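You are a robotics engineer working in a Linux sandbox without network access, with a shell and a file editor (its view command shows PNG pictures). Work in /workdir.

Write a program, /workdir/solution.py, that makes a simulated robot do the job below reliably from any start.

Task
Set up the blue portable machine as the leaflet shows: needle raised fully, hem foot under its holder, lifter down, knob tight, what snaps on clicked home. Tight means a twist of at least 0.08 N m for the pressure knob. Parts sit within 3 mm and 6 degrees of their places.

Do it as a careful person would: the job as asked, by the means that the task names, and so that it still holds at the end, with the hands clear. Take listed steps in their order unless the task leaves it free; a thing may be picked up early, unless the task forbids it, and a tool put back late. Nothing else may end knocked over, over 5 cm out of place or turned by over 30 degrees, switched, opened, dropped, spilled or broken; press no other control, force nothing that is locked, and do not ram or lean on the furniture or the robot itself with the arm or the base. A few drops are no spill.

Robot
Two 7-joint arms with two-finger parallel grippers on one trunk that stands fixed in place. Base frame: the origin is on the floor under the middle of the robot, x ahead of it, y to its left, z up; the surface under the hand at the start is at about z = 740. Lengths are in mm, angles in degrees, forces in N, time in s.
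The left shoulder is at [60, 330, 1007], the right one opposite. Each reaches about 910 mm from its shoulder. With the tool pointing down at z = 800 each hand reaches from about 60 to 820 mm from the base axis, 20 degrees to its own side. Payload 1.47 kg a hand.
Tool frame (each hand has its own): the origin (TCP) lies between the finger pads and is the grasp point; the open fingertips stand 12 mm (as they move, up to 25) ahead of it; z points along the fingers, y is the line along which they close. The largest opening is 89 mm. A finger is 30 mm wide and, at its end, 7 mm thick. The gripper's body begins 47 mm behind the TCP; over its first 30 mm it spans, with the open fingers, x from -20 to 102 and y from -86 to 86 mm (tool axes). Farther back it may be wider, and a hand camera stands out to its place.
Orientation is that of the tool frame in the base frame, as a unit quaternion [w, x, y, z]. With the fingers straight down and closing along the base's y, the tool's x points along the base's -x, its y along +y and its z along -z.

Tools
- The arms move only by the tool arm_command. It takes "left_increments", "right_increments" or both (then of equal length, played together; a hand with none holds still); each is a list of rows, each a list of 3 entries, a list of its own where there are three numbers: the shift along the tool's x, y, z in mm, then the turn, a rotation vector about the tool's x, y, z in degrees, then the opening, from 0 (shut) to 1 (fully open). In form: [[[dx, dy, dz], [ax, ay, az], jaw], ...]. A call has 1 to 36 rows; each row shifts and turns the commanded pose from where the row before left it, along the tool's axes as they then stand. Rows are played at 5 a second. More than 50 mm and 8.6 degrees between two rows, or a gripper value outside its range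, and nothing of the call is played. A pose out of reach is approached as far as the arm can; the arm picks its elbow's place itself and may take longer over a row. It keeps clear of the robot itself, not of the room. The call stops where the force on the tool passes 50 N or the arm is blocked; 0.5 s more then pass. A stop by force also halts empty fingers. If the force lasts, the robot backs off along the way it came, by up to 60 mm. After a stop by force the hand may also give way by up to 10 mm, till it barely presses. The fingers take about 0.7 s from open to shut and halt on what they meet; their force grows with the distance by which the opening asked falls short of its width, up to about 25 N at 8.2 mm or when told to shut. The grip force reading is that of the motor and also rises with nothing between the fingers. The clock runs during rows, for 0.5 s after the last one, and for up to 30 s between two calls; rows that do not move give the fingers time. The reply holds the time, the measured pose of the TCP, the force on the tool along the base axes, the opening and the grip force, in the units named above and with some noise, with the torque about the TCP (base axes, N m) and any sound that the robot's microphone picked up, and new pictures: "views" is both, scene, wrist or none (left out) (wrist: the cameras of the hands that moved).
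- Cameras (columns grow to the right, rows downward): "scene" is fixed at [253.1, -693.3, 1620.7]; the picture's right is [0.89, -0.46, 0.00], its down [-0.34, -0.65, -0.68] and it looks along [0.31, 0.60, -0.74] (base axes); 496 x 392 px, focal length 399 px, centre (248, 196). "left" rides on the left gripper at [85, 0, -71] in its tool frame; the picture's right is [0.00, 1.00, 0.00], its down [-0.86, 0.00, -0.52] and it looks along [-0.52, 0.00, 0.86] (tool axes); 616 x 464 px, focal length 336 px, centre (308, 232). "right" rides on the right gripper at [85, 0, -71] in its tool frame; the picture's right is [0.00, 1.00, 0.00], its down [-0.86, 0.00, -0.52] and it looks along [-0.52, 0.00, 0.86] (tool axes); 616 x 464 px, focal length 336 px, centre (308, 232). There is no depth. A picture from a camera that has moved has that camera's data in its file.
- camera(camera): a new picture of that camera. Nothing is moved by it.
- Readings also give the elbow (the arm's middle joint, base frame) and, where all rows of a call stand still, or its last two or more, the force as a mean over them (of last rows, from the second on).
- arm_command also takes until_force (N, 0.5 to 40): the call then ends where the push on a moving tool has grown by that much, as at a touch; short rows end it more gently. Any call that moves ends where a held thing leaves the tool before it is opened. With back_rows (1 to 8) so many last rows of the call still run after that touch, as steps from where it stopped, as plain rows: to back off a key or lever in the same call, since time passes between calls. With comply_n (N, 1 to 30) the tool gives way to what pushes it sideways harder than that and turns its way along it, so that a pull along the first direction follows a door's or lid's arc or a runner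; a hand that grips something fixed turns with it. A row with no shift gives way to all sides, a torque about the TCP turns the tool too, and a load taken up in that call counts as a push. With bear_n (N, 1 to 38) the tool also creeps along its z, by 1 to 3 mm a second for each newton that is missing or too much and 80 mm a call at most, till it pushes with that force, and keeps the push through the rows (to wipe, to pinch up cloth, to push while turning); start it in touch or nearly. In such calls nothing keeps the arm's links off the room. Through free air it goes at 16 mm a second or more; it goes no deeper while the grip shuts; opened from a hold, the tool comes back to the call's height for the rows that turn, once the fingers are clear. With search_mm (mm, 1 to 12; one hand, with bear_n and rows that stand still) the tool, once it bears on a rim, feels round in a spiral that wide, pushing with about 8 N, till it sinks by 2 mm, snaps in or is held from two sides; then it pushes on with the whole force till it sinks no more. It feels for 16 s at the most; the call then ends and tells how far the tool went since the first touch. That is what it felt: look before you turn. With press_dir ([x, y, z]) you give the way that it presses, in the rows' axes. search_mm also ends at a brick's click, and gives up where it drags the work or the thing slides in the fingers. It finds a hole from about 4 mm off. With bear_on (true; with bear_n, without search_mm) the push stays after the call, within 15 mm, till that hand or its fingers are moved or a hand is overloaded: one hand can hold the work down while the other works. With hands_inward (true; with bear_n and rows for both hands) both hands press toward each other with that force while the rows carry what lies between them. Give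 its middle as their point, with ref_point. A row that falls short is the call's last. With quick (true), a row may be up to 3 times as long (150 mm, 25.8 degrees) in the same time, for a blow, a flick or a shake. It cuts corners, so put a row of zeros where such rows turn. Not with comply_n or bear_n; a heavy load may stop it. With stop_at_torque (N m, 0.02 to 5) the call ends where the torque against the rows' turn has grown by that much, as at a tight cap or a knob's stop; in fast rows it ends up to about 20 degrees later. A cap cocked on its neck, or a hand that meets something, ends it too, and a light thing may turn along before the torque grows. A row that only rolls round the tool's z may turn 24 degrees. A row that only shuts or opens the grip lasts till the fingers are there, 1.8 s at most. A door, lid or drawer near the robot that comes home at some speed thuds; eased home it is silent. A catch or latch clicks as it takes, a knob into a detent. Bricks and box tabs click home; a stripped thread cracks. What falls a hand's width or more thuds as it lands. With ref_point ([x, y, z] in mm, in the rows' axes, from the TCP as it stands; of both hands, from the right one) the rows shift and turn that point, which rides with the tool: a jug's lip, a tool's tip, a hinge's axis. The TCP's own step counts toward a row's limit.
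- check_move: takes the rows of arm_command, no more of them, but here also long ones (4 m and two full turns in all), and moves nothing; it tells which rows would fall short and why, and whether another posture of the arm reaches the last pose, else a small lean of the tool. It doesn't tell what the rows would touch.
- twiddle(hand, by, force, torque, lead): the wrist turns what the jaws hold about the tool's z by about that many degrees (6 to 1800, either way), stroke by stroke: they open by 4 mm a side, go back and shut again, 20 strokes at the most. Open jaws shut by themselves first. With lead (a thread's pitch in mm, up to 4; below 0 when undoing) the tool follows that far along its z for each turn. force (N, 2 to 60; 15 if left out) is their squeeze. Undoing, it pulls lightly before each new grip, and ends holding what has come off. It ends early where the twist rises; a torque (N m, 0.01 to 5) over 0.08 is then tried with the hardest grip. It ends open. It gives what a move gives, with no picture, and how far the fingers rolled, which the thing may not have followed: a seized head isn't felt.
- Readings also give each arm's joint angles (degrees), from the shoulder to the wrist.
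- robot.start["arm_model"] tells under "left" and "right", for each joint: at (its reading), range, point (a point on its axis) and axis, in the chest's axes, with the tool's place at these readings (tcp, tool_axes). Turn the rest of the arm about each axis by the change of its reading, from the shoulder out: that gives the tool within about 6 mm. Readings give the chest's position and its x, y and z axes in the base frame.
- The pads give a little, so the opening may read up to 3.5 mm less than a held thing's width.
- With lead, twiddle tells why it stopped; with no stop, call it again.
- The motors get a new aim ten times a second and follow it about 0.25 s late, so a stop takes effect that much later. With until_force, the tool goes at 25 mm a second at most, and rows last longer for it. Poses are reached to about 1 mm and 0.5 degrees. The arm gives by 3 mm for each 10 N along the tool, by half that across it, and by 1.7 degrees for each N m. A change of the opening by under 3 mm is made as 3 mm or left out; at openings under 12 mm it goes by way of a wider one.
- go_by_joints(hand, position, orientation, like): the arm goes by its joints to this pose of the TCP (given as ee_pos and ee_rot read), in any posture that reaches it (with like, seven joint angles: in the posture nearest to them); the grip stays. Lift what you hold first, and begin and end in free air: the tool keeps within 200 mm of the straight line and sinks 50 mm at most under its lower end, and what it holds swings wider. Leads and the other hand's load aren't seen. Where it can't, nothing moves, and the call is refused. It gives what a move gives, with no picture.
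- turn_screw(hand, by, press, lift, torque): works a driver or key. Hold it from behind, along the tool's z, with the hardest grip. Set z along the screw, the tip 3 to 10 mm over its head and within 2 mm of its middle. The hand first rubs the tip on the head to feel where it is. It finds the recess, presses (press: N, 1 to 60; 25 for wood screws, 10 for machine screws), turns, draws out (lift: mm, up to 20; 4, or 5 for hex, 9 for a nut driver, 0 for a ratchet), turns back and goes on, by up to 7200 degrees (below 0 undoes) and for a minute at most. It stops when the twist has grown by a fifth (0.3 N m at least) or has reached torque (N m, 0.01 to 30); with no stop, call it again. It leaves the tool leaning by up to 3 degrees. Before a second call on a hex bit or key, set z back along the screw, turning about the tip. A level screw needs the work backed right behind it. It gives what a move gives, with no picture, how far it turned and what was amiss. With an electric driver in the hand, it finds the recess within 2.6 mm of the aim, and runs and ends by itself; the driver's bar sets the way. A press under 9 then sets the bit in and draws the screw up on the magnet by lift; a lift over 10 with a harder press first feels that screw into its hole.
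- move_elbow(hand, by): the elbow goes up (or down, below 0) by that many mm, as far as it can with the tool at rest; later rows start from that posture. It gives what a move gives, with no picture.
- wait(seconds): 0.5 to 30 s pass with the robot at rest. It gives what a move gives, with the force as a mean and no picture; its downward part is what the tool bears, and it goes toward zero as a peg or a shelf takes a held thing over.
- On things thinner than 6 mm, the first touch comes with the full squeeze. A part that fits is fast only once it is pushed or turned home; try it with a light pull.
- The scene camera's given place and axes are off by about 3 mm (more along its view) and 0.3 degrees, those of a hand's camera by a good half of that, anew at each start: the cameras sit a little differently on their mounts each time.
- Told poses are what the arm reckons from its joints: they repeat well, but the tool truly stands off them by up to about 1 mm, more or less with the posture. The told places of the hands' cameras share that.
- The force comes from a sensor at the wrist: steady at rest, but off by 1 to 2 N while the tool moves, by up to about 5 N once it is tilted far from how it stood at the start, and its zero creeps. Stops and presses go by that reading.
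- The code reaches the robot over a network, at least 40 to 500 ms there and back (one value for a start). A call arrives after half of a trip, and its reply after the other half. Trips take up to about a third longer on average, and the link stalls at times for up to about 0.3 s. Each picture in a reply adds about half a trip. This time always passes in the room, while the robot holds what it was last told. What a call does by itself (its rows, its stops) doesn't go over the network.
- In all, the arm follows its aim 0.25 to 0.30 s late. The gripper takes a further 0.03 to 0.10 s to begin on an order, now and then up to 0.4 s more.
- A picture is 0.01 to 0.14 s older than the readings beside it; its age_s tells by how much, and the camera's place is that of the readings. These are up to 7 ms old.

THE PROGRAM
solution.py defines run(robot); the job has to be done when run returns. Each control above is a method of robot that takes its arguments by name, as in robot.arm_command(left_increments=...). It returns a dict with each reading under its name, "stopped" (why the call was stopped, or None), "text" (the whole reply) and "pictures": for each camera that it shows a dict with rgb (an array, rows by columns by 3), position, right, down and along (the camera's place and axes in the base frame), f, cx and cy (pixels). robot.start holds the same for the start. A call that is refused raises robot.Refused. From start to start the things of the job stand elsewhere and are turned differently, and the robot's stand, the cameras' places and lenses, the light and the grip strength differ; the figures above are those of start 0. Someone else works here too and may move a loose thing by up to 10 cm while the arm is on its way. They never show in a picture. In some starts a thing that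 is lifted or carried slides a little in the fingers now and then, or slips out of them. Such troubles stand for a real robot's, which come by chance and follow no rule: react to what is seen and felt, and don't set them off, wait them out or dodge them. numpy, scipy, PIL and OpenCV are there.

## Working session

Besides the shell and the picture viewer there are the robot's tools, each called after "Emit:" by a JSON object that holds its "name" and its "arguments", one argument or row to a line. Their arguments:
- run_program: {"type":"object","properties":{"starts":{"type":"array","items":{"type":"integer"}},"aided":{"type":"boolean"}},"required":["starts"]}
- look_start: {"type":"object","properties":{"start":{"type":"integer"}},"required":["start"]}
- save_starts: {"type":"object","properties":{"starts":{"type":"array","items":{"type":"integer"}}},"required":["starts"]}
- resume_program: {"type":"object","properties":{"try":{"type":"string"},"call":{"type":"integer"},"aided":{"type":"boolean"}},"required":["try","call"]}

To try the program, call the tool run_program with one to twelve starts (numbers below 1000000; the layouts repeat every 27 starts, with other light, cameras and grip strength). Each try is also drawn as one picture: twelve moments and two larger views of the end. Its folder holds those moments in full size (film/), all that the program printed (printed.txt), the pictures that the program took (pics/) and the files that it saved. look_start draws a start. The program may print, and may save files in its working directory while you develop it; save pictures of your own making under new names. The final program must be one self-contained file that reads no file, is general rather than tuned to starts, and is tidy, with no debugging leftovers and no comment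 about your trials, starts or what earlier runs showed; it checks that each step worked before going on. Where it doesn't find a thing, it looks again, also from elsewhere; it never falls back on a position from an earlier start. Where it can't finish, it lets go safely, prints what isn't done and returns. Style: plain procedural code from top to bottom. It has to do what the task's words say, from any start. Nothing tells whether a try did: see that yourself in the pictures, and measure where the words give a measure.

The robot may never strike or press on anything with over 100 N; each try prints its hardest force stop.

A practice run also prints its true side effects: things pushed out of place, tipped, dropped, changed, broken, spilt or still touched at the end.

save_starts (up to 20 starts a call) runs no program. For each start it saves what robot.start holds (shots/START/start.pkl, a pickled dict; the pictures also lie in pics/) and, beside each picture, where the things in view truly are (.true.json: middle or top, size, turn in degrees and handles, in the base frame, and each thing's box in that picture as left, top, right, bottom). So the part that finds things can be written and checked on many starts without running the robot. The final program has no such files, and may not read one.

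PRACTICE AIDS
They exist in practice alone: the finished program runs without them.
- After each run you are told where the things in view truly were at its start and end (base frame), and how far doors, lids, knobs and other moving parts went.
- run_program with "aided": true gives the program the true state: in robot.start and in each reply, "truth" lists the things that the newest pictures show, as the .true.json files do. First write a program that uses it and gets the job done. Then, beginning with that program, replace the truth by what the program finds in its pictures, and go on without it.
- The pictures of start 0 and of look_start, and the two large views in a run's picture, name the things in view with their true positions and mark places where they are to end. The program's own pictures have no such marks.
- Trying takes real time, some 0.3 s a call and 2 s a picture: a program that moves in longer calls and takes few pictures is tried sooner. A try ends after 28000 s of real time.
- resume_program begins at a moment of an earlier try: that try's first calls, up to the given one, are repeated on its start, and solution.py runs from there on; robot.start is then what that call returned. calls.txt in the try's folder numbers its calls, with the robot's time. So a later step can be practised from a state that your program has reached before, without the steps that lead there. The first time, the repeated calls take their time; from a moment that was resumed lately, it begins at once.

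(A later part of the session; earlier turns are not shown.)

View /workdir/tmp/o.png

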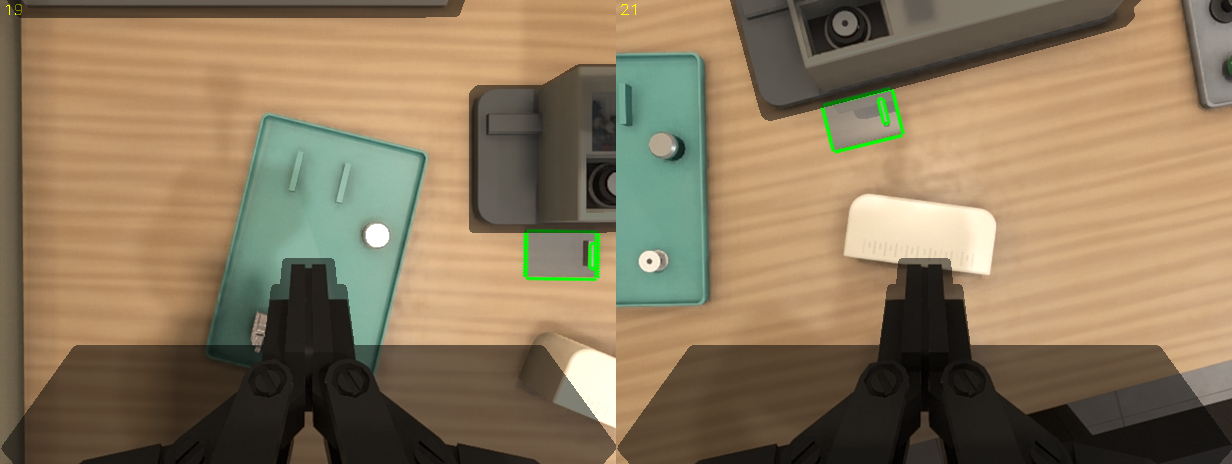

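```bash
cd /workdir && wc src/*.py && cat src/h_find.py src/i_look.py
```

```text
   83   231  1735 src/a_base.py
  143  1122  7031 src/b_arm.py
  104   687  4816 src/c_edges.py
  324  1829 14399 src/d_move.py
   39   417  2628 src/e_world.py
   71   509  3722 src/f_camera.py
   64   645  4582 src/g_parts.py
  192  1511 10326 src/h_find.py
  127   701  5459 src/i_look.py
  213  1558 11191 src/j_grip.py
  299  1861 13818 src/k_place.py
   86   538  3863 src/l_controls.py
  104   683  5533 src/m_job.py
 1849 12292 89103 total


# ---------------------------------------------------------------- finding things

SURE = 0.55


def likeness(tones, colours):
    """How well tones (red and blue over green, and brightness, as logarithms) match any of the named colours, 0 to 1."""
    ranges = [np.reshape(COLOURS[colour], (2, 3)) for colour in colours.split()]
    return np.max([np.exp(-np.sum(((tones - middle) / spread) ** 4, -1)) for middle, spread in ranges], 0)


def coloured(pic, points, colour):
    """The share of those points in view that have the colour."""
    seen = shows(pic, points)
    return np.sum(likeness(sample(pic['tone'], project(pic, points)), colour) * seen) / max(seen.sum(), 0.3 * len(seen))


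def colour_match(pic, shape, T):
    return np.prod([min(1.0, 0.1 + 1.4 * coloured(pic, at(T, p[:, :3]), colour)) for p, colour in shape['patches']])


def in_sight(points, eye, shape):
    """Which points the round bodies of a part do not hide from the eye; all in the part's frame."""
    sight, seen = eye - points, np.ones(len(points), bool)
    for r, low, high in shape['drums']:
        for z in np.linspace(low, high, 4 + int(high - low) // 3):
            s = (z - points[:, 2]) / sight[:, 2]
            seen &= (s < 1e-3) | (np.linalg.norm(points[:, :2] + s[:, None] * sight[:, :2], axis=1) > r + 0.2)
    return seen


def edges_seen(shape, T, pic):
    """The edges of a thing at pose T that the thing itself does not hide from the camera."""
    model, eye = shape['edges'], at(inv(T), pic['T'][:3, 3])
    p = model[:, :3]
    seen = in_sight(p, eye, shape)
    if not p[:, 2].all():
        wall = np.sum(np.cross(model[:, 3:], Z) * (eye - p), 1) > 0
        seen = np.where(p[:, 2] == 0, wall, ~wall | (p[:, 2] != shape['level']))
    return model[seen]


def fit_part(pics, shape, T, spread, reaches=(4, 2.5, 1.5)):
    """The pose near T that fits the pictures, and how well; spread is in the part's axes, mm and degrees."""
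    models = [edges_seen(shape, T, pic) for pic in pics]
    x, share = fit_edges(pics, lambda x: [placed(T @ nudge(x), m) for m in models], spread, reaches)
    return T @ nudge(x), share


def spots(pic, edges, z, yaws, centre, half):
    """The level poses (at height z, within half of centre) at which most of these edges lie on the picture's."""
    cell = max(0.5, np.linalg.norm(vec(*centre[:2], z) - pic['T'][:3, 3]) / pic['f'], np.abs(edges[:, :2]).max() / 45)
    n = int(np.linalg.norm(edges[:, :2], axis=1).max() / cell) + 3
    k = np.arange(-int(half / cell) - n, int(half / cell) + n + 1) * cell
    grid = np.stack(np.broadcast_arrays(centre[0] + k[:, None], centre[1] + k[None, :], z), -1)
    image = np.log(cv2.GaussianBlur(sample(pic['soft'], project(pic, grid)), (0, 0), 0.8) + 20)
    gx, gy = np.gradient(image, axis=(0, 1))
    weight = cv2.erode(shows(pic, grid).astype(np.uint8), np.ones((3, 3), np.uint8)) / (np.sum(gx ** 2 + gy ** 2, -1) + 0.004)
    field = [(f * weight).astype(np.float32) for f in (np.sum(gy ** 2 - gx ** 2, -1), -2 * np.sum(gx * gy, -1))]
    best, turned = np.full(weight.shape, -1.0), np.zeros(weight.shape)
    for yaw in yaws:
        e = placed(flat(0, 0, 0, yaw), edges)
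        kernels = np.zeros((2, 2 * n + 1, 2 * n + 1), np.float32)
        i, j = (np.round(e[:, :2] / cell).astype(int) + n).T
        for kernel, value in zip(kernels, (e[:, 3] ** 2 - e[:, 4] ** 2, 2 * e[:, 3] * e[:, 4])):
            np.add.at(kernel, (i, j), value / len(e))
        score = sum(cv2.filter2D(f, -1, kernel, borderType=cv2.BORDER_CONSTANT) for f, kernel in zip(field, kernels))
        turned[score > best] = yaw
        best = np.maximum(best, score)
    i, j = np.nonzero((best >= cv2.dilate(best, np.ones((7, 7), np.uint8))) & (best > 0.12))
    return [flat(*grid[i[m], j[m]], turned[i[m], j[m]]) for m in np.argsort(-best[i, j])[:80]]


def flips(kind):
    return (0, 180) if kind in ('cover', 'extension') else (0,)


def candidates(pic, kind, centre, half):
    """Where a part of this kind may stand in the picture, as pairs of score and pose."""
    shape, out = PARTS[kind], []
    main = shape['edges'][np.abs(shape['edges'][:, 2] - shape['level']) < 1.9]
    lean = 8 if kind == 'cover' else 0.1
    places = spots(pic, main, TABLE + shape['stands'][0] + shape['level'], shape['yaws'], centre, half)
    places = [P @ flat(0, 0, -shape['level'], yaw) for P in places for yaw in flips(kind)]
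    for T in [T for T in places if colour_match(pic, shape, T) > 0.2][:8]:
        T, share = fit_part([pic], shape, T, (3, 3, 5, lean, lean, 0.01 if kind in ROUND else 5), (5, 3, 2, 1.5))
        support = edge_support(pic, placed(T, edges_seen(shape, T, pic)))
        out.append((np.sqrt(support * share) * colour_match(pic, shape, T) * (0.8 if kind == 'knob' else 1), T))
    return out


def radius(kind):
    return PARTS[kind]['size'][:2].max()


def apart(A, B):
    return np.linalg.norm(A[:2, 3] - B[:2, 3])


def thread(pic, kind, T):
    """How red and how yellow the side of a bobbin or reel is, where it faces the camera."""
    r, _, height = PARTS[kind]['size']
    toward = np.degrees(np.arctan2(*(pic['T'][:2, 3] - T[:2, 3])[::-1]))
    points = np.vstack([arc(T[:3, 3] + k * height * Z, r - 1.2, 9, toward - 45, toward + 45)[:, :3] for k in (0.15, 0.3, 0.45)])
    return {colour: coloured(pic, points, colour) for colour in ('red', 'yellow')}


def masked(pic, T, boxes):
    """The picture with these boxes, given in the frame T, masked."""
    pic = dict(pic, hidden=pic['hidden'].copy())
    for box in boxes:
        corners = at(T, corners_of(*box))
        edges = np.linspace(corners[:, None], corners[None], 30).reshape(-1, 3)
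        front = edges[at(inv(pic['T']), edges)[:, 2] > 15]
        if len(front):
            veil(pic, front)
    return pic


def in_the_open(pic):
    """The picture with the machine and the leaflet masked."""
    return masked(masked(pic, S['machine'], BODY), S['machine'] @ LEAFLET[0], LEAFLET[1:])


def notice(pic, kinds, centre, half):
    """Bring the list of loose things up to date with the round ones and these kinds around the centre; gives those seen."""
    pic, kinds, found, kept = in_the_open(pic), sorted({*kinds, *ROUND}), [], []
    seen = [(score, kind, T) for kind in kinds for score, T in candidates(pic, kind, centre, half)]
    for score, kind, T in sorted(seen, key=lambda c: -c[0]):
        if score > 0.42 and all(apart(T, t['T']) > 0.7 * max(radius(kind), radius(t['kind'])) for t in found):
            found.append(dict(kind=kind, T=T, score=score, checked=False, **thread(pic, kind, T)))
    for old in S['things']:
        same = [t for t in found if t['kind'] == old['kind'] and apart(t['T'], old['T']) < 12]
        for t in same:
            t.update(red=max(t['red'], old['red']), yellow=max(t['yellow'], old['yellow']), checked=old['checked'])
        near = np.linalg.norm(old['T'][:3, 3] - pic['T'][:3, 3]) < (260 if old['score'] > SURE else 480)
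        near = near and np.abs(old['T'][:2, 3] - centre[:2]).max() < half
        gone = near and old['kind'] in kinds and shows(pic, at(old['T'], PARTS[old['kind']]['edges'][:, :3])).mean() > 0.8
        if not same and not gone:
            kept.append(old)
    S['things'] = found + kept
    for t in found:
        spot = vec(*t['T'][:2, 3], TABLE)
        if coloured(pic, spot + ring(radius(t['kind']) + 8, 0)[:, :3], 'wood') < 0.3 and all(np.linalg.norm(spot - p) > 30 for p in S['trays']):
            S['trays'].append(spot)
    return found


def seen_at(pic, shape, T, z):
    """The level pose at height z that looks like T in the picture."""
    top = on_level(pic, project(pic, at(T, shape['level'] * Z)), z + shape['level'])
    return flat(*top[:2], z, yaw_of(T))


def locate(pics, kind, T):
    """The exact pose of a loose part near T, from pictures taken close by, and how well it fits."""
    shape, pics = PARTS[kind], [in_the_open(pic) for pic in pics]
    twist = 0.01 if kind in ROUND else 4
    if kind == 'cover':
        level = [seen_at(pics[0], shape, T, TABLE + z) for z in (0, 6, 12)]
        guesses = level + [level[1] @ nudge(vec(0, 0, 2, a, b, 0)) for a, b in ((12, 0), (-12, 0), (0, 16), (0, -16))]
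        fits = [fit_part(pics, shape, G @ flat(0, 0, 0, yaw), (4, 4, 6, 10, 10, 4), (8, 5, 3, 1.5)) for G in guesses for yaw in (0, 180)]
        T, share = max(fits, key=lambda fit: fit[1])
        if T[2, 2] < np.cos(np.radians(3)) or T[2, 3] > TABLE + 3:
            return T, share
    T, share = fit_part(pics, shape, flat(*T[:3, 3], yaw_of(T)), (3, 3, 5, 0.01, 0.01, twist), (7, 4, 2.5, 1.5))
    around = arc(vec(*T[:2, 3], TABLE), radius(kind) + 8, 40)[:, :3]
    stands = [0] if max(coloured(pic, around, 'wood') for pic in pics) > 0.7 else shape['stands']
    fits = [fit_part(pics, shape, seen_at(pics[0], shape, T, TABLE + z), (3, 3, 0.01, 0.01, 0.01, twist)) for z in stands]
    Q, best = fits[np.argmax([fit[1] - (0.1 if len(pics) > 1 else 0.4) * k for k, fit in enumerate(fits)])]
    return (T, share) if len(pics) > 1 and share > best + 0.1 and abs(T[2, 3] - Q[2, 3]) > 4 else (Q, best)


def machine_in(pic):
    """The middle of the largest blue patch, and the machine's pose if its top shows whole; None for what is not seen."""
    mask = cv2.morphologyEx((likeness(pic['tone'], 'blue') > 0.4).astype(np.uint8), cv2.MORPH_OPEN, np.ones((5, 5), np.uint8))
    count, labels, stats, _ = cv2.connectedComponentsWithStats(mask)
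    large = [k for k in range(1, count) if stats[k, 4] > 1500]
    if not large:
        return None, None
    points = on_level(pic, np.argwhere(np.isin(labels, large))[::7, ::-1], TABLE + TOP)[:, :2]
    (x, y), (a, b), yaw = cv2.minAreaRect(points.astype(np.float32))
    if not 255 < max(a, b) < 330:
        return vec(x, y), None
    M = flat(x, y, TABLE, (yaw + 90 * (a > b) + 90) % 180 - 90) @ flat(min(a, b) / 2 - 92.3, 108, 0)
    edges = np.vstack([TOP_LINES, STUD_EDGES, WINDER_EDGES, *SOCKET_EDGES.values()])
    guesses = [M @ flat(dx, dy, 0, dyaw) for dx in range(-9, 10, 3) for dy in range(-15, 16, 3) for dyaw in (-2, 0, 2)]
    M = guesses[np.argmax(edge_support(pic, np.array([placed(G, edges) for G in guesses]), 2.0))]
    x, share = fit_edges([pic], lambda x: [placed(M @ flat(*x), edges)], (4, 4, 0.01, 2), (6, 4, 2.5, 1.5))
    return points.mean(0), M @ flat(*x) if share > 0.45 else None


# ---------------------------------------------------------------- looking around

AROUND = [(-40, 270, 340), (0, -390, 340), (-190, -20, 340), (200, 0, 470), (200, -260, 470),
          (-210, 270, 340), (-210, -320, 340), (60, 400, 340), (130, -480, 340), (-120, -560, 340)]


def bearing(hand, point):
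    return np.degrees(np.arctan2(*(point - SHOULDER[hand])[1::-1]))


def ahead(T):
    """The level direction in which a leaning tool points."""
    return unit((T[:3, 0] + T[:3, 2]) * (1, 1, 0))


def view_pose(target, distance, R):
    """The tool's pose, with these axes, at which its camera looks at the target from that distance."""
    camera = pose(R=R) @ MOUNT
    return pose(target - camera[:3, 2] * distance - camera[:3, 3], R)


def look_at(target, distance, leans=(31, 40), hands=HANDS):
    options = [dict(hand=hand, way=[view_pose(target, distance + more, aim(heading, lean))], width=WIDEST,
                    cost=0.5 * abs(heading) + more + 3 * abs(lean - leans[0]) + 0.1 * np.linalg.norm(target - SHOULDER[hand]))
               for hand in hands for lean in leans for heading in range(-75, 76, 15) for more in (0, 70)]
    return look(begin_at(options, 'a place to look from')['hand'])


def calibrate(hand):
    for shift in (0 * X, -50 * X, 60 * Z, 80 * X):
        go(hand, shifted(here(hand), shift))
        pic = look(hand)
        mount = mount_error(pic)
        if mount is not None:
            S[hand].update(mount=mount, cast=colour_cast(pic))
            return
    raise Trouble('the %s camera does not show its own fingers clearly' % hand)


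def begin(robot):
    S.update(robot=robot, clicks=0, setbacks=0, machine=None, things=[], trays=[], fitted=[], placed=[])
    for hand in HANDS:
        S[hand] = dict(jaw=WIDEST, held=None, way=None, mount=np.zeros(6), cast=np.zeros(3))
    note(robot.start)
    for hand in HANDS:
        S[hand]['rest'] = S[hand]['joints']
    for hand in HANDS:
        rest = pose((440, 0.95 * SHOULDER[hand][1], 1130), aim(0, 31))
        S[hand]['rest'] = best_posture(hand, [rest], obstacles())[0]
        park(hand)
        calibrate(hand)
        park(hand)


def find_machine():
    """Look down on the table till the machine's top shows whole; gives that picture."""
    for y in (30, 250, -250):
        target = vec(590, y, TABLE)
        for distance in (500, 540, 470):
            pic = look_at(target, distance)
            middle, M = machine_in(pic)
            if M is not None:
                S['machine'] = M
                return pic
            if middle is None:
                break
            target = vec(middle[0] - 30, middle[1], TABLE)
    raise Trouble('the blue machine is not to be seen')


def survey(x, y, distance):
    """Look for loose things around a point of the machine's frame."""
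    target = at(S['machine'], (x, y, 0))
    try:
        notice(look_at(target, distance, (40, 31, 48) if x > 150 else (31, 40)), PARTS, target, 230)
    except Trouble as trouble:
        print('A view is left out:', trouble)


def thread_of(thing):
    return max(('red', 'yellow'), key=thing.get) if max(thing['red'], thing['yellow']) > 0.15 else None


def seek(step):
    """The known things that may be the step's part; looks around the machine, and at thread from the side, till there is one."""
    views = AROUND + [(x + 40, y + 50, distance - 60) for x, y, distance in AROUND]
    while True:
        things = [thing for thing in S['things'] if thing['kind'] == step['kind']]
        fitting = [thing for thing in things if thread_of(thing) == step.get('thread', thread_of(thing))]
        unsure = [thing for thing in things if not (thread_of(thing) or thing['checked'])]
        if any(thing['score'] > SURE or len(views) <= len(AROUND) for thing in fitting):
            return fitting
        if unsure:
            unsure[0]['checked'] = True
            notice(look_at(unsure[0]['T'][:3, 3], 200, (62, 0)), [], unsure[0]['T'][:3, 3], 130)
        elif views:
            survey(*views.pop(0))
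        else:
            raise Trouble('the %s is not to be seen' % step['name'])


def find_marks(pic, centre, least=0.4):
    """Correct the machine's pose by what the picture shows of it around a point of its frame."""
    M = flat(*S['machine'][:2, 3], TABLE, yaw_of(S['machine']))
    eye, marks = at(inv(M), pic['T'][:3, 3]), MARKS
    for kind, T in S['fitted']:
        if kind == 'cover':
            marks = marks[np.any(np.abs(marks[:, :2]) > (25, 37), 1) | (marks[:, 2] > TOP - 1)]
        marks = marks[in_sight(at(inv(T), marks[:, :3]), at(inv(T), eye), PARTS[kind])]
        marks = np.vstack([marks, placed(T, edges_seen(PARTS[kind], M @ T, pic))])
    marks = marks[np.all(np.abs(marks[:, :3] - centre) < (75, 75, 90), 1)]
    if centre[2] < TOP - 20:
        pic = masked(pic, M, BODY[:1])
        marks = marks[(marks[:, 2] > 25) | (centre[1] > 45)]

    def model(x):
        return placed(M @ pose(centre) @ flat(*x) @ pose(-centre), marks)

    grid = [vec(x, y, 0, 0) for x in np.arange(-6, 6.1, 0.75) for y in np.arange(-6, 6.1, 0.75)]
    support = edge_support(pic, np.array([model(x) for x in grid])) - 0.006 * np.linalg.norm(grid, axis=1)
    x, share = fit_edges([pic], lambda x: [model(x)], (3, 3, 0.6, 0.4), (3, 2, 1.5), grid[np.argmax(support)])
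    if share < least:
        raise Moved('the machine does not show where it stood')
    S['machine'] = M @ pose(centre) @ flat(*x) @ pose(-centre)
    return x, share
```

```bash
cd /workdir && cat src/d_move.py
```

```text
# ---------------------------------------------------------------- moving

def note(reply):
    for hand in HANDS:
        if hand + '_ee_pos' in reply:
            w, x, y, z = reply[hand + '_ee_rot']
            S[hand].update(T=pose(reply[hand + '_ee_pos'], Rotation.from_quat([x, y, z, w]).as_matrix()),
                           joints=np.array(reply[hand + '_joint angles'], float),
                           force=np.array(reply[hand + '_ft_force'], float),
                           torque=np.array(reply[hand + '_ft_torque'], float),
                           width=float(reply[hand + '_grip_width']))
    sounds = ' '.join(reply['text'].split('heard:')[1:])
    S['clicks'] += any(word in sounds for word in ('click', 'snap', 'pop'))
    return reply


def here(hand):
    return S[hand]['T']


def other(hand):
    return HANDS[hand == 'left']


def play(hand, rows, **options):
    """Play rows of shift and turn with the opening that the hand was last told."""
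    rows = [[list(map(float, r[:3])), list(map(float, r[3:])), float(S[hand]['jaw'] / WIDEST)] for r in rows]
    for k in range(0, len(rows), 36):
        reply = note(S['robot'].arm_command(**{hand + '_increments': rows[k:k + 36]}, **options))
        if reply['stopped']:
            break
    return reply


def glide(hand, *way, step=20.0, degrees=6.0, rest=0, **options):
    """Take the tool straight through these poses; step is the length of a row."""
    rows, last = [], here(hand)
    for T in way:
        for P in between(last, T, step, degrees):
            D, last = inv(last) @ P, P
            rows.append(np.r_[D[:3, 3], rotvec(D[:3, :3])])
    return play(hand, rows + [np.zeros(6)] * rest, **options)


def upset(stopped):
    """The trouble that a stop in free air means."""
    return Trouble(stopped) if 'held thing' in stopped else Moved(stopped)


def go(hand, *way, **options):
    """Glide through free air."""
    stopped = glide(hand, *way, **options)['stopped']
    if not stopped and np.linalg.norm(here(hand)[:3, 3] - way[-1][:3, 3]) > 3:
        stopped = glide(hand, way[-1], step=5, rest=1, until_force=6)['stopped']
    if stopped:
        raise upset(stopped)


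def settle(hand, T):
    """Bring the tool, which is close by, to T within a few tenths of a millimetre, unless something resists."""
    idle = S[hand]['force']
    for _ in range(5):
        D = inv(here(hand)) @ T
        miss = np.r_[D[:3, 3], rotvec(D[:3, :3])]
        if not 0.3 < np.abs(miss).max() < 3.5 or np.linalg.norm(S[hand]['force'] - idle) > 2.5:
            return
        play(hand, [0.6 * miss, np.zeros(6)])


def feel(hand, T, force, step=3.0):
    """Glide to T or until the push has grown by the force, and end without pushing; tells whether it has."""
    stopped = glide(hand, T, step=step, degrees=3, until_force=force)['stopped']
    if stopped and 'force on the tool' not in stopped:
        raise upset(stopped)
    short = here(hand)[:3, 3] - T[:3, 3]
    if not stopped and np.linalg.norm(short) > 2:
        glide(hand, shifted(here(hand), short), step=8)
    return bool(stopped)


def feel_round(hand):
    """Bear on a rim and feel round for the way in, then ease off."""
    down = (-Z @ here(hand)[:3, :3]).tolist()
    play(hand, [np.zeros(6)] * 6, bear_n=10, press_dir=down, search_mm=4)
    play(hand, [np.zeros(6)] * 5, bear_n=1, press_dir=down)


def lift(hand, by, step=12.0):
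    go(hand, shifted(here(hand), by * Z), step=step)


def jaws(hand, width):
    S[hand]['jaw'] = min(width, WIDEST)
    play(hand, [np.zeros(6)] * 2)
    return S[hand]['width']


# ---------------------------------------------------------------- planning

def load_balls(hand):
    """What the hand holds, as balls in the tool's frame."""
    held = S[hand]['held']
    if not held:
        return []
    x, y, z = PARTS[held['kind']]['size']
    r = min(x, y, max(z / 2, 7))
    spread = [np.linspace(r - half, half - r, int(half / r + 0.9)) if half > r else [0] for half in (x, y, z / 2)]
    centres = at(inv(held['G']), [(a, b, c + z / 2) for a in spread[0] for b in spread[1] for c in spread[2]])
    return np.c_[centres, np.full(len(centres), r * 1.15)]


def clearances(hand, joints, blocks, width, load=()):
    """For rows of joint angles, the arm's balls and each one's distance from the blocks and from the other arm at rest."""
    centres, radii = arm_balls(hand, joints, width, load)
    theirs, their_radii = arm_balls(other(hand), S[other(hand)]['rest'], WIDEST)
    away = np.linalg.norm(centres[:, :, None] - theirs[0, FINGERS::2], axis=-1) - their_radii[FINGERS::2]
    return centres, np.minimum(gaps(centres, radii, blocks), away.min(2) - radii - 30)


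def hand_room(way, width, blocks, fingers):
    """The least distance of the hand from the blocks at these poses; with fingers, of those too, leaving out table and trays."""
    balls = hand_balls(width)
    centres = np.array([at(T, balls[:, :3]) for T in way])
    room = gaps(centres[:, FINGERS:], balls[FINGERS:, 3], blocks).min()
    return min(room, 3 + gaps(centres[:, :FINGERS], balls[:FINGERS, 3], blocks[1 + len(S['trays']):]).min()) if fingers else room


def way_strain(hand, joints, way, blocks):
    """For rows of joint angles at the first pose of a way, how awkward its worst point is."""
    worst = 0
    for T in [way[0]] + [P for A, B in zip(way, way[1:]) for P in between(A, B, 50, 20)]:
        joints, miss = follow(hand, joints, T)
        gap = clearances(hand, joints, blocks, 0)[1][:, -ARM:].min(1)
        worst = np.maximum(worst, strain(hand, joints) + NEVER * ((miss > 1.5) | (gap < 0)) + 1.5 * np.maximum(0, 35 - gap))
    return worst


def best_posture(hand, way, blocks):
    """The posture at the first pose from which the arm best follows the others, and how awkward that is."""
    start = postures(hand, way[0])
    if not len(start):
        return None, np.inf
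    cost = strain(hand, start) + 0.04 * np.abs(start - S[hand]['joints']).sum(1)
    cost += 0.15 * max(0, -way[-1][1, 3] * np.sign(SHOULDER[hand][1]))
    cost += 3 * np.maximum(0, 10 - clearances(hand, start, blocks, 0)[1][:, -ARM:].min(1))
    keep = np.argsort(cost)[:90:2]
    cost = 0.5 * cost[keep] + way_strain(hand, start[keep], way, blocks)
    return start[keep][cost.argmin()], cost.min()


def choose(options, fingers=True):
    """The best of the options with its posture, or None if none will do.

    Each is a dict with hand, way, width and cost, and maybe a last test,
    or the thing that it reaches for and the opening (gape) with which it first looks at that."""
    best, blocks = None, {}
    queue = [(option['cost'], k, False) for k, option in enumerate(options)]
    heapq.heapify(queue)
    while queue and queue[0][0] < (best['cost'] - 15 if best else NEVER):
        cost, k, has_room = heapq.heappop(queue)
        option = options[k]
        hand, way, thing = option['hand'], option['way'], option.get('thing')
        if id(thing) not in blocks:
            blocks[id(thing)] = obstacles(thing)
        if has_room:
            joints, more = best_posture(hand, way, blocks[id(thing)])
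            if cost + more < (best['cost'] if best else NEVER) and option.get('test', lambda option: True)(option):
                best = dict(option, joints=joints, cost=cost + more)
        else:
            room = hand_room(way, option['width'], blocks[id(thing)], fingers)
            room = min(room, hand_room(way[:1], option['gape'], blocks[id(thing)], True)) if thing else room
            heapq.heappush(queue, (cost + 5 * max(0, 15 - room) + NEVER * (room < 2), k, True))
    return best


def stepping_stones(hand, joints):
    """Postures above and behind this one."""
    T, out = tool_pose(hand, joints), []
    inward = unit((SHOULDER[hand] - T[:3, 3]) * (1, 1, 0))
    for up, back in ((40, 0), (40, 90), (90, 0), (150, 60), (260, 60), (1120 - T[2, 3], 0), (1130 - T[2, 3], 170)):
        q = joints[None]
        for P in between(T, shifted(T, up * Z + back * inward), 40, 15):
            q, miss = follow(hand, q, P)
        if miss[0] < 2:
            out.append(q[0])
    return out


def bow(hand, a, b):
    """How far a point ahead of the tool strays from a straight line when the joints go evenly from a to b."""
    arm = links(hand, np.linspace(a, b, 13))
    points = arm['p'] + 80 * arm['R'][:, :, 2]
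    return np.linalg.norm(points - np.linspace(points[0], points[-1], 13), axis=1).max()


def find_route(hand, goal, barred):
    """Postures that lead to the goal with the arm clear all the way, without the barred legs; None if there are none."""
    blocks, width, load, now = obstacles(), S[hand]['width'], load_balls(hand), S[hand]['joints']
    ends, room = clearances(hand, np.array([now, goal]), blocks, width, load)

    def clear(a, b):
        if any(min(np.abs(np.r_[a, b] - leg).max(), np.abs(np.r_[b, a] - leg).max()) < 3 for leg in barred):
            return False
        joints = np.linspace(a, b, int(np.abs(b - a).max() / 2) + 3)
        if bow(hand, a, b) > 300:
            return False
        centres, gap = clearances(hand, joints, blocks, width, load)
        need = np.min([room[k] - 3 + 0.08 * np.linalg.norm(centres - ends[k], axis=-1) for k in (0, 1)], 0)
        return bool(np.all(gap > np.minimum(need, 25)))

    if clear(now, goal):
        return [goal]
    home = S[hand]['rest']
    trees = [[now]], [[goal]]
    hints = [stepping_stones(hand, q) + [home] for q in (now, goal)]
    for n in range(2000):
        near, far = trees[n % 2], trees[1 - n % 2]
        base = near[CHANCE.integers(len(near))][-1]
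        q = base + CHANCE.normal(size=7) * CHANCE.choice([2, 6, 20]) + CHANCE.uniform(0, 0.3) ** 2 * 3 * (home - base)
        q = hints[n % 2].pop(0) if hints[n % 2] else q
        path = min(near, key=lambda path: np.linalg.norm(path[-1] - q))
        if strain(hand, q[None])[0] < NEVER and clear(path[-1], q):
            near.append(path + [q])
            for rest in sorted(far, key=lambda path: np.linalg.norm(path[-1] - q))[:2]:
                if clear(q, rest[-1]):
                    stones, route = (near[-1] + rest[::-1])[::1 - 2 * (n % 2)], []
                    while len(stones) > 1:
                        stones = stones[next(k for k in range(len(stones) - 1, 0, -1) if k == 1 or clear(stones[0], stones[k])):]
                        route.append(stones[0])
                    return route
    return None


def take_leg(hand, goal):
    """Go evenly by the joints to a posture; tells whether the arm got there.

    With a load the robot takes only ways that are nearly straight, so the leg is cut into short ones,
    and the tool is led along those that it will not take."""
    start = S[hand]['joints']
    stray, swing = (25, 45) if S[hand]['held'] else (120, 360)
    stops = np.linspace(start, goal, int(max(np.sqrt(bow(hand, start, goal) / stray), np.abs(goal - start).max() / swing)) + 2)
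    for last, joints in zip(stops, stops[1:]):
        T = tool_pose(hand, joints)
        x, y, z, w = Rotation.from_matrix(T[:3, :3]).as_quat()
        try:
            reply = note(S['robot'].go_by_joints(hand=hand, position=T[:3, 3].tolist(), orientation=[w, x, y, z], like=joints.tolist()))
            if reply['stopped']:
                raise upset(reply['stopped'])
        except S['robot'].Refused:
            if not S[hand]['held']:
                return False
            go(hand, *[tool_pose(hand, q) for q in np.linspace(last, joints, 4)[1:]], rest=1)
        arm, wanted = links(hand, S[hand]['joints']), links(hand, joints)
        if np.linalg.norm(arm['elbow'] - wanted['elbow']) > 90 or np.linalg.norm(arm['p'] - wanted['p']) > 10:
            return False
    return True


def travel(hand, goal):
    """Go to a posture by a clear route; tells whether that worked."""
    barred, S[hand]['way'] = [], None
    for _ in range(4):
        route = find_route(hand, goal, barred)
        if route is None:
            break
        for joints in route:
            start = S[hand]['joints']
            if not take_leg(hand, joints):
                barred += [np.r_[start, joints], np.r_[S[hand]['joints'], joints]]
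                break
        else:
            return True
    return False


def park(hand):
    if np.abs(S[hand]['joints'] - S[hand]['rest']).max() > 15 and not travel(hand, S[hand]['rest']):
        raise Trouble('the %s arm does not get back to its rest' % hand)


def ready(plan):
    """Whether the tool is at the plan's first pose, in a posture that is about as good as the planned one."""
    hand, way = plan['hand'], plan['way']
    now, planned = way_strain(hand, np.array([S[hand]['joints'], plan['joints']]), way, obstacles(plan.get('thing')))
    return np.all(np.abs(here(hand) - way[0]) < (0.05, 0.05, 0.05, 10)) and now < planned + 120


def begin_at(options, what, fingers=True):
    """Go to the first pose of the best option that the robot will go to, and give that option.

    After setbacks the choice is left more to chance, so that the same way is not tried over and over."""
    options = [dict(o, cost=o['cost'] + CHANCE.uniform(0, 40 * min(S['setbacks'], 4))) for o in options]
    for _ in range(4):
        plan = choose(options, fingers)
        if plan is None:
            break
        hand, first = plan['hand'], plan['way'][0]
        park(other(hand))
        if plan.get('gape', WIDEST) < S[hand]['jaw']:
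            jaws(hand, plan['gape'])
        if not ready(plan):
            travel(hand, plan['joints'])
        if ready(plan):
            if 'gape' in plan:
                jaws(hand, plan['gape'])
            S[hand]['way'] = plan['way']
            return plan
        options = [o for o in options if o['hand'] != hand or np.any(np.abs(o['way'][0] - first) > (0.2, 0.2, 0.2, 30))]
    raise Trouble('no arm reaches ' + what)


def back_out(hand):
    """Leave the last place of work by the way on which the tool came."""
    way = S[hand]['way']
    S[hand]['way'] = None
    if way and len(way) > 1 and np.linalg.norm(here(hand)[:3, 3] - way[0][:3, 3]) > 10:
        if not S[hand]['held'] and S[hand]['jaw'] == 0 and S[hand]['width'] > 2:
            jaws(hand, S[hand]['width'] + 10)
        if feel(hand, way[1], 10, step=5) and S[hand]['held']:
            jaws(hand, S[hand]['width'] + 7)
            S[hand]['held'] = None
            feel(hand, way[1], 10, step=5)
        feel(hand, way[0], 10, step=5)
```

```bash
cd /workdir && cat src/j_grip.py src/m_job.py
```

```text
# ---------------------------------------------------------------- taking things up

def corner_at(point, R, width):
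    """The tool's pose, with these axes, that has the lower corners of the fingers on both sides of a point."""
    return pose(point - R @ vec(-15, 0, tip_depth(width)), R)


def hold(width, height, lean, x=0.0, y=0.0, yaw=0, skews=(0,), cost=0):
    """A grip in a part's frame, with the fingers' lower corner at this height on both sides of (x, y).

    The jaws may come askew by the given angles, and turn the part as they shut."""
    corner = vec(-0.5 - 15 * max(0, 1 - lean / 25), 0, height)
    G = flat(x, y, 0, yaw) @ corner_at(corner, aim(0, lean), width)
    return dict(G=G, width=width, height=height, centre=vec(x, y, 0), skews=skews, cost=cost)


def grip_way(kind, P, grip):
    """The poses from which a part at P is looked at, looked at again and gripped."""
    T, height = P @ grip['G'], PARTS[kind]['size'][2]
    above = shifted(T, (height - grip['height'] + 12) * Z)
    first = view_pose(P[:3, 3] + height * Z - 20 * ahead(T), 160 + radius(kind), T[:3, :3])
    return [shifted(first, max(0, above[2, 3] + 10 - first[2, 3]) * Z), above, T]


def grip_options(thing, hand, grip, cost):
    kind, P, options = thing['kind'], thing['T'], []
    straight = bearing(hand, P[:3, 3]) - yaw_of(P)
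    for skew in straight + np.arange(-105, 106, 15) if kind in ROUND else grip['skews']:
        first, above, T = grip_way(kind, swung(P, at(P, grip['centre']), Z, skew), grip)
        awkward = 0.4 * abs(skew - straight) if kind in ROUND else 3 * abs(skew)
        width = min(WIDEST, grip['width'] + 12 + (kind not in ROUND) * 0.5 * abs(skew))
        for start, gape, more in ((first, WIDEST, 0), (shifted(above, 45 * Z), WIDEST, 120), (first, max(width, 46), 140)):
            options.append(dict(hand=hand, way=[start, above, T], width=width, cost=cost + grip['cost'] + awkward + more,
                                thing=thing, grip=grip, skew=skew, gape=gape))
    return options


def holding(hand):
    held = S[hand]['held']
    if held and not held['width'] - 4.5 < S[hand]['width'] < held['width'] + 4:
        S[hand]['held'] = None
    return bool(S[hand]['held'])


def take(step, plan):
    """From the plan's first pose, look at the thing, grip it and lift it."""
    hand, thing, grip, kind = plan['hand'], plan['thing'], plan['grip'], step['kind']
    first = look(hand)
    seen = [t for t in notice(first, [kind], thing['T'][:3, 3], 130) if t['kind'] == kind and apart(t['T'], thing['T']) < 12]
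    if not seen:
        S['things'] = [t for t in S['things'] if t is not thing]
        raise Trouble('the %s is not where it was seen' % step['name'])
    if thread_of(seen[0]) != step.get('thread', thread_of(seen[0])):
        raise Trouble('this %s has other thread' % kind)
    P = seen[0]['T'] = locate([first], kind, seen[0]['T'])[0]
    if kind in ROUND:
        P = flat(*P[:3, 3], yaw_of(thing['T']))
    elif abs(wrap(yaw_of(P) - yaw_of(thing['T']))) > 12 or P[:3, 2] @ thing['T'][:3, 2] < 0.99:
        raise Trouble('the %s lies otherwise than it seemed' % step['name'])
    skew = plan['skew'] and plan['skew'] + wrap(yaw_of(thing['T']) - yaw_of(P))
    S[hand]['jaw'] = plan['width']
    go(hand, grip_way(kind, swung(P, at(P, grip['centre']), Z, skew), grip)[1], rest=2)
    second = look(hand)
    Q = locate([first, second], kind, P)[0]
    if fit_part([in_the_open(second)], PARTS[kind], Q, [0.1] * 6, (1.5,))[1] < 0.3:
        raise Trouble('the %s does not stay where it was seen' % step['name'])
    Q = swung(Q, at(Q, grip['centre']), Z, skew)
    T = shifted(Q @ grip['G'], max(0, TABLE + 1 - Q[2, 3] - grip['height']) * Z)
    G, above = inv(Q) @ T, shifted(T, (here(hand)[2, 3] - T[2, 3]) * Z)
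    go(hand, above)
    if feel(hand, T, 6, step=5) and here(hand)[2, 3] > T[2, 3] + 2:
        go(hand, above)
        raise Trouble('the fingers met something on their way to the %s' % step['name'])
    if kind == 'foot' and feel(hand, shifted(T, -3 * Z), 3, step=1.5):
        T = shifted(T, (here(hand)[2, 3] + grip['height'] - T[2, 3]) * Z)
    settle(hand, T)
    jaws(hand, 0)
    S[hand]['held'] = dict(kind=kind, G=G, first=G, width=grip['width'], grip=grip, thing=seen[0], tried=False)
    if not holding(hand):
        jaws(hand, plan['width'])
        go(hand, above)
        raise Trouble('the jaws did not shut on the %s' % step['name'])
    S['things'] = [t for t in S['things'] if t is not seen[0]]
    lift(hand, 20, step=5)
    lift(hand, 25)


def slip_of(P, Q):
    """How far a part that was gripped at P has gone ahead or aside, has sunk and has tipped when it is at Q."""
    D = inv(P) @ Q
    return vec(np.linalg.norm(D[:2, 3]), abs(D[2, 3]), np.degrees(np.arccos(min(D[2, 2], 1))))


def slid_fits(pic, shape, P, pinch, spread):
    """Fits of a held part that may have slid far from P, or tipped about the pinch; sinking straight is likeliest."""
    grid = np.array([(a, z, tilt) for tilt in range(-24, 25, 2) for a in np.arange(-6, 6.1, 0.5) for z in range(-20, 4, 2)])
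    tipped = {tilt: swung(P, at(P, pinch), pic['tool'][:3, 1], tilt) for tilt in set(grid[:, 2])}
    guesses = [shifted(tipped[tilt], a * ahead(pic['tool']) + z * Z) for a, z, tilt in grid]
    edges = edges_seen(shape, P, pic)
    support = edge_support(pic, np.array([placed(G, edges) for G in guesses]), 1.2)
    tops = [np.argsort(np.abs(grid) @ doubt - support)[:n] for doubt, n in (((1, 0, 1), 3), ((0.005, 0, 1), 3), ((0.005, 0, 0.002), 8))]
    return [fit_part([pic], shape, guesses[k], spread, (3, 2, 1.5)) for k in np.unique(np.concatenate(tops))]


def measure_held(hand, pic):
    """Find how the part truly sits in the fingers, where it may have slid or tipped; gives the picture with the part masked."""
    if not holding(hand):
        raise Trouble('the part has left the fingers')
    held = S[hand]['held']
    kind, bare = held['kind'], dict(pic, hidden=0 * pic['hidden'])
    first, last = (pic['tool'] @ inv(held[G]) for G in ('first', 'G'))
    shape = {**PARTS[kind], **PARTS[kind].get('held', {})}
    points = at(first, shape['edges'][:, :3])
    x, y, _ = at(inv(pic['tool']), points).T
    shape['edges'] = shape['edges'][shows(pic, points) | (x > 17) | (np.abs(y) < S[hand]['width'] / 2 - 0.7)]
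    aside, roll, twist = dict(foot=(0.01, 0.4, 0.01), cover=(0.8, 1.5, 1.5), extension=(0.8, 0.4, 1.5)).get(kind, (0.8, 0.4, 0.01))
    fits = [fit_part([bare], shape, P, (1.5, aside, 0.8, roll, 0.4, twist), (5, 3, 2, 1.5)) for P in (first, last)]
    if fits[0][1] < 0.7:
        pinch = held['grip']['centre'] + (held['grip']['height'] + 8) * Z
        fits += slid_fits(bare, shape, first, pinch, (0.4, aside, 2, roll, 0.3, twist))
    Q, share = max(fits, key=lambda fit: fit[1] - min(np.minimum(slip_of(first, fit[0]) * 0.03, 0.12).sum(), 0.27))
    if share > 0.4:
        held['G'] = inv(Q) @ pic['tool']
    return masked(pic, pic['tool'] @ inv(held['G']), shape['boxes'])


def sunk(held):
    """How far the held part seems to have slid down since it was gripped."""
    return max(0, held['G'][2, 3] - held['first'][2, 3])


def let_go(hand, rise):
    jaws(hand, S[hand]['held']['width'] + 7)
    S[hand]['held'] = None
    lift(hand, rise, step=8)


def bare_spots(pic, reach):
    """Places in front of the machine where the picture shows nothing but table within reach."""
    pic = in_the_open(pic)
    disc = np.vstack([ring(r, 0)[:, :3] for r in np.arange(5, reach + 1, 8)])
    spots = [at(S['machine'], (x, y, 0)) for x in range(-100, -260, -30) for y in range(-240, 280, 40)]
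    return [p for p in spots if shows(pic, p + disc).mean() > 0.9 and coloured(pic, p + disc, 'wood') > 0.8
            and np.mean(likeness(sample(pic['tone'], project(pic, p + disc)), 'wood')[shows(pic, p + disc)] < 0.2) < 0.01]


def set_down(hand, regrips=()):
    """Put the held part on the bare table, so that it can be taken with one of the regrips (hand and grip) if any are given."""
    held = S[hand]['held']
    kind, options = held['kind'], []
    lean = np.degrees(np.arccos(-held['G'][2, 2]))

    def askew(arm, T):
        return abs(wrap(np.degrees(np.arctan2(*ahead(T)[1::-1])) - bearing(arm, T[:3, 3])))

    def test(option):
        thing = dict(kind=kind, T=option['P'])
        plan = choose([o for arm, grip in regrips for o in grip_options(thing, arm, grip, 0)])
        return not regrips or (plan is not None and plan['cost'] < 250)

    for y in (30, -150, 200):
        pic = look_at(at(S['machine'], (-170 - 3 * (lean - 31), y, 0)), 380, (lean,), (hand,))
        for spot in bare_spots(measure_held(hand, pic), radius(kind) + 22):
            for P in [flat(*spot, yaw) for yaw in range(0, 360, 20)]:
                T = P @ held['G']
                costs = [askew(arm, P @ grip['G']) * (kind not in ROUND) + 0.3 * abs(np.linalg.norm((spot - SHOULDER[arm])[:2]) - 520)
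                         for arm, grip in regrips]
                if askew(hand, T) < 110 or lean < 20:
                    options.append(dict(hand=hand, way=[shifted(T, 40 * Z), T], width=held['width'] + 7, cost=1.5 * min(costs, default=0), P=P, test=test))
        if choose(options):
            break
    plan = begin_at(options, 'a bare place on the table')
    measure_held(hand, look(hand))
    T = plan['P'] @ held['G']
    go(hand, shifted(T, 22 * Z))
    feel(hand, shifted(T, -(sunk(held) + 3) * Z), 4)
    P = here(hand) @ inv(held['G'])
    let_go(hand, PARTS[kind]['size'][2] + 15)
    S['things'].append({**held['thing'], 'T': flat(*P[:2, 3], TABLE, yaw_of(P))})


def fetch(step):
    """Take the step's part in a grip with which it can be put in place, and give the hand that has it.

    It goes by way of the table if it cannot be gripped so where it lies, or if it did not go in as it is held."""
    onward = {}
    for hand in HANDS:
        for k, grip in enumerate(step['holds']):
            plan = choose(seat_options(step, hand, grip), False)
            onward[hand, k] = 0.5 * plan['cost'] if plan else None
    final = [(hand, step['holds'][k]) for (hand, k), cost in onward.items() if cost is not None]
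    if not final:
        survey(-120, 0, 250)
        raise Trouble('the way to the place of the %s is not clear' % step['name'])
    for _ in range(4):
        for hand in filter(holding, HANDS):
            held = S[hand]['held']
            if step['topples'] or (not held['tried'] and any(hand == arm and held['grip'] is grip for arm, grip in final)):
                held['tried'] = True
                return hand
            set_down(hand, final)
        options = []
        for thing in seek(step):
            doubt = 150 * max(0, 0.8 - thing['score'])
            for (hand, k), cost in onward.items():
                options += grip_options(thing, hand, step['holds'][k], doubt + ((NEVER if step['topples'] else 400) if cost is None else cost))
            for hand in HANDS:
                for grip in step['other_holds']:
                    options += grip_options(thing, hand, grip, doubt + 400)
        take(step, begin_at(options, 'the ' + step['name']))
    raise Trouble('the %s cannot be gripped as it has to be' % step['name'])
# ---------------------------------------------------------------- the job

TRIES = 9


def part_step(name, kind, seat, holds, entry, **more):
    """One part of the leaflet.

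    seat: its place in the machine's frame; entry: how high over that it first meets the machine;
    stuck: from what height on it has not found its way in; past: how far beyond the seat the fingers may aim;
    rise, up, back: where the tool waits over the seat and looks from; push: the forces that it gets while still held;
    press: the opening and the height at which fingertips can press on it; topples: it may be let go only once it is fast."""
    step = dict(name=name, kind=kind, seat=flat(*seat), holds=holds, other_holds=[], entry=entry, stuck=3.5, past=2.5,
                rise=entry + 12, up=8, back=48, slide=0, free=seat[2] > TOP, swings=(), snaps=False, push=(), press=None,
                topples=False, place=put_on, finish=see_home)
    return {**step, **more}


def part_steps():
    """The parts in the leaflet's order."""
    def holds(width, height, *leans):
        return [hold(width, height, lean, cost=25 * k) for k, lean in enumerate(leans)]

    def on_post(side, z):
        return (*SOCKETS[side][:2], z)

    cover_holds = [hold(5.2, 4.4, lean, 0, RIB, yaw, range(-32, 33, 2), cost=abs(lean - 25))
                   for yaw in (0, 180) for lean in (10, 25, 38, 50, 57)]
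    cover_holds += [hold(25.2, 4.4, lean, 0, RIB, yaw + skew, cost=abs(lean - 25) + 3 * abs(skew) + 20)
                    for yaw in (90, -90) for skew in (0, -13, 13, -26, 26) for lean in (10, 25, 38, 52)]
    extension_holds = {yaw: [hold(57, 26, lean, x, 0, yaw, (0, -10, 10), cost=abs(x) + abs(lean - 25))
                             for lean in (0, 25, 40, 55) for x in (0, -20, 20)] for yaw in (0, 180)}
    end_holds = [hold(57, 37, lean, x, 0, yaw, (0, -10, 10, -20, 20), cost=100 + abs(x))
                 for lean in (0, 3, 15, 40, 60) for x in (-46, -36, 36, 46) for yaw in (0, 180)]
    foot_holds = [hold(11, 1, lean, 7, 0, yaw) for yaw in (0, 180) for lean in (25, 45)]
    return [
        part_step('bobbin case', 'case', (0, 0, 38.5), holds(32.5, 7.5, 52), 6, rise=32, press=(24, 13)),
        part_step('wound bobbin', 'bobbin', (0, 0, 42.2), holds(20.8, 6.5, 52), 9.5, rise=28, stuck=7, past=-3.8, thread='red'),
        part_step('hook cover', 'cover', (0, 0, 58.5), [hold(5.2, 4.4, 52, 1, RIB)], 4, other_holds=cover_holds,
                  back=62, stuck=2.8, snaps=True, press=(0, 3)),
        part_step('bed extension', 'extension', (33, 71.5, 12), extension_holds[0], 7, other_holds=extension_holds[180] + end_holds,
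                  rise=25, slide=17, back=70, up=35, finish=push_along),
        part_step('empty bobbin', 'bobbin', WINDER, holds(20.8, 1.2, 40, 52, 64), 17.5,
                  stuck=6, snaps=True, push=(25,), press=(8, 11.5), thread=None),
        part_step('pressure knob', 'knob', STUD, holds(26, 3, 27, 38), 15, stuck=10, swings=(45, -45), finish=tighten),
        *[part_step(side + ' spool post', 'post', on_post(side, 238.5), holds(6, 14, 42, 54), 8.5,
                    stuck=5.5, snaps=True, push=(25, 31, 37), press=(8, 13), topples=True) for side in HANDS],
        *[part_step(side + ' felt', 'felt', on_post(side, 251.5), holds(29.5, -1.5, 40, 52), 62, stuck=25, press=(10, 5)) for side in HANDS],
        *[part_step(colour + ' reel', 'reel', on_post(side, 256.5), holds(30, 14, 40, 52), 57, stuck=25, press=(10, 42), thread=colour)
          for side, colour in zip(HANDS, ('red', 'yellow'))],
        *[part_step(side + ' spool cap', 'cap', on_post(side, 298.5), holds(14, 4.5, 40, 52), 15,
                    stuck=11, snaps=True, push=(18,), press=(16, 4)) for side in HANDS],
        part_step('hem foot', 'foot', (46.2, 0, BED), [hold(11, 1, lean, 2, cost=15 * abs(lean - 69)) for lean in (69, 67)], 0,
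                  other_holds=foot_holds, rise=2, back=60, up=22, place=slip_under, finish=set_straight),
    ]


def fit(step):
    """Bring a part to its seat, unless it was last seen there, and make it fast."""
    if not S['placed'] or any(map(holding, HANDS)):
        S['placed'] = []
        step['place'](fetch(step), step)
    step['finish'](step)


def persist(action, *what):
    """Do something, trying again after trouble."""
    moved = False
    for S['setbacks'] in range(TRIES):
        try:
            if moved:
                find_machine()
                moved = False
            return action(*what)
        except Trouble as trouble:
            for hand in HANDS:
                holding(hand)
                back_out(hand)
            if S['setbacks'] == TRIES - 1:
                raise
            print('Trying again:', trouble)
            moved = moved or isinstance(trouble, Moved)


def run(robot):
    *steps, foot = part_steps()
    todo = [(step['name'], fit, step) for step in steps] + [('needle', raise_needle), (foot['name'], fit, foot), ('lifter', lower_lifter)]
    try:
        begin(robot)
        notice(find_machine(), PARTS, S['machine'][:3, 3], 450)
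        for view in AROUND[2::-1]:
            survey(*view)
        while todo:
            persist(*todo[0][1:])
            todo.pop(0)
    except Trouble as trouble:
        print('Giving up: %s. Not done: %s.' % (trouble, ', '.join(job[0] for job in todo)))
    for hand in HANDS:
        try:
            if holding(hand):
                set_down(hand)
            park(hand)
        except Trouble as trouble:
            print('While clearing the hands:', trouble)
```

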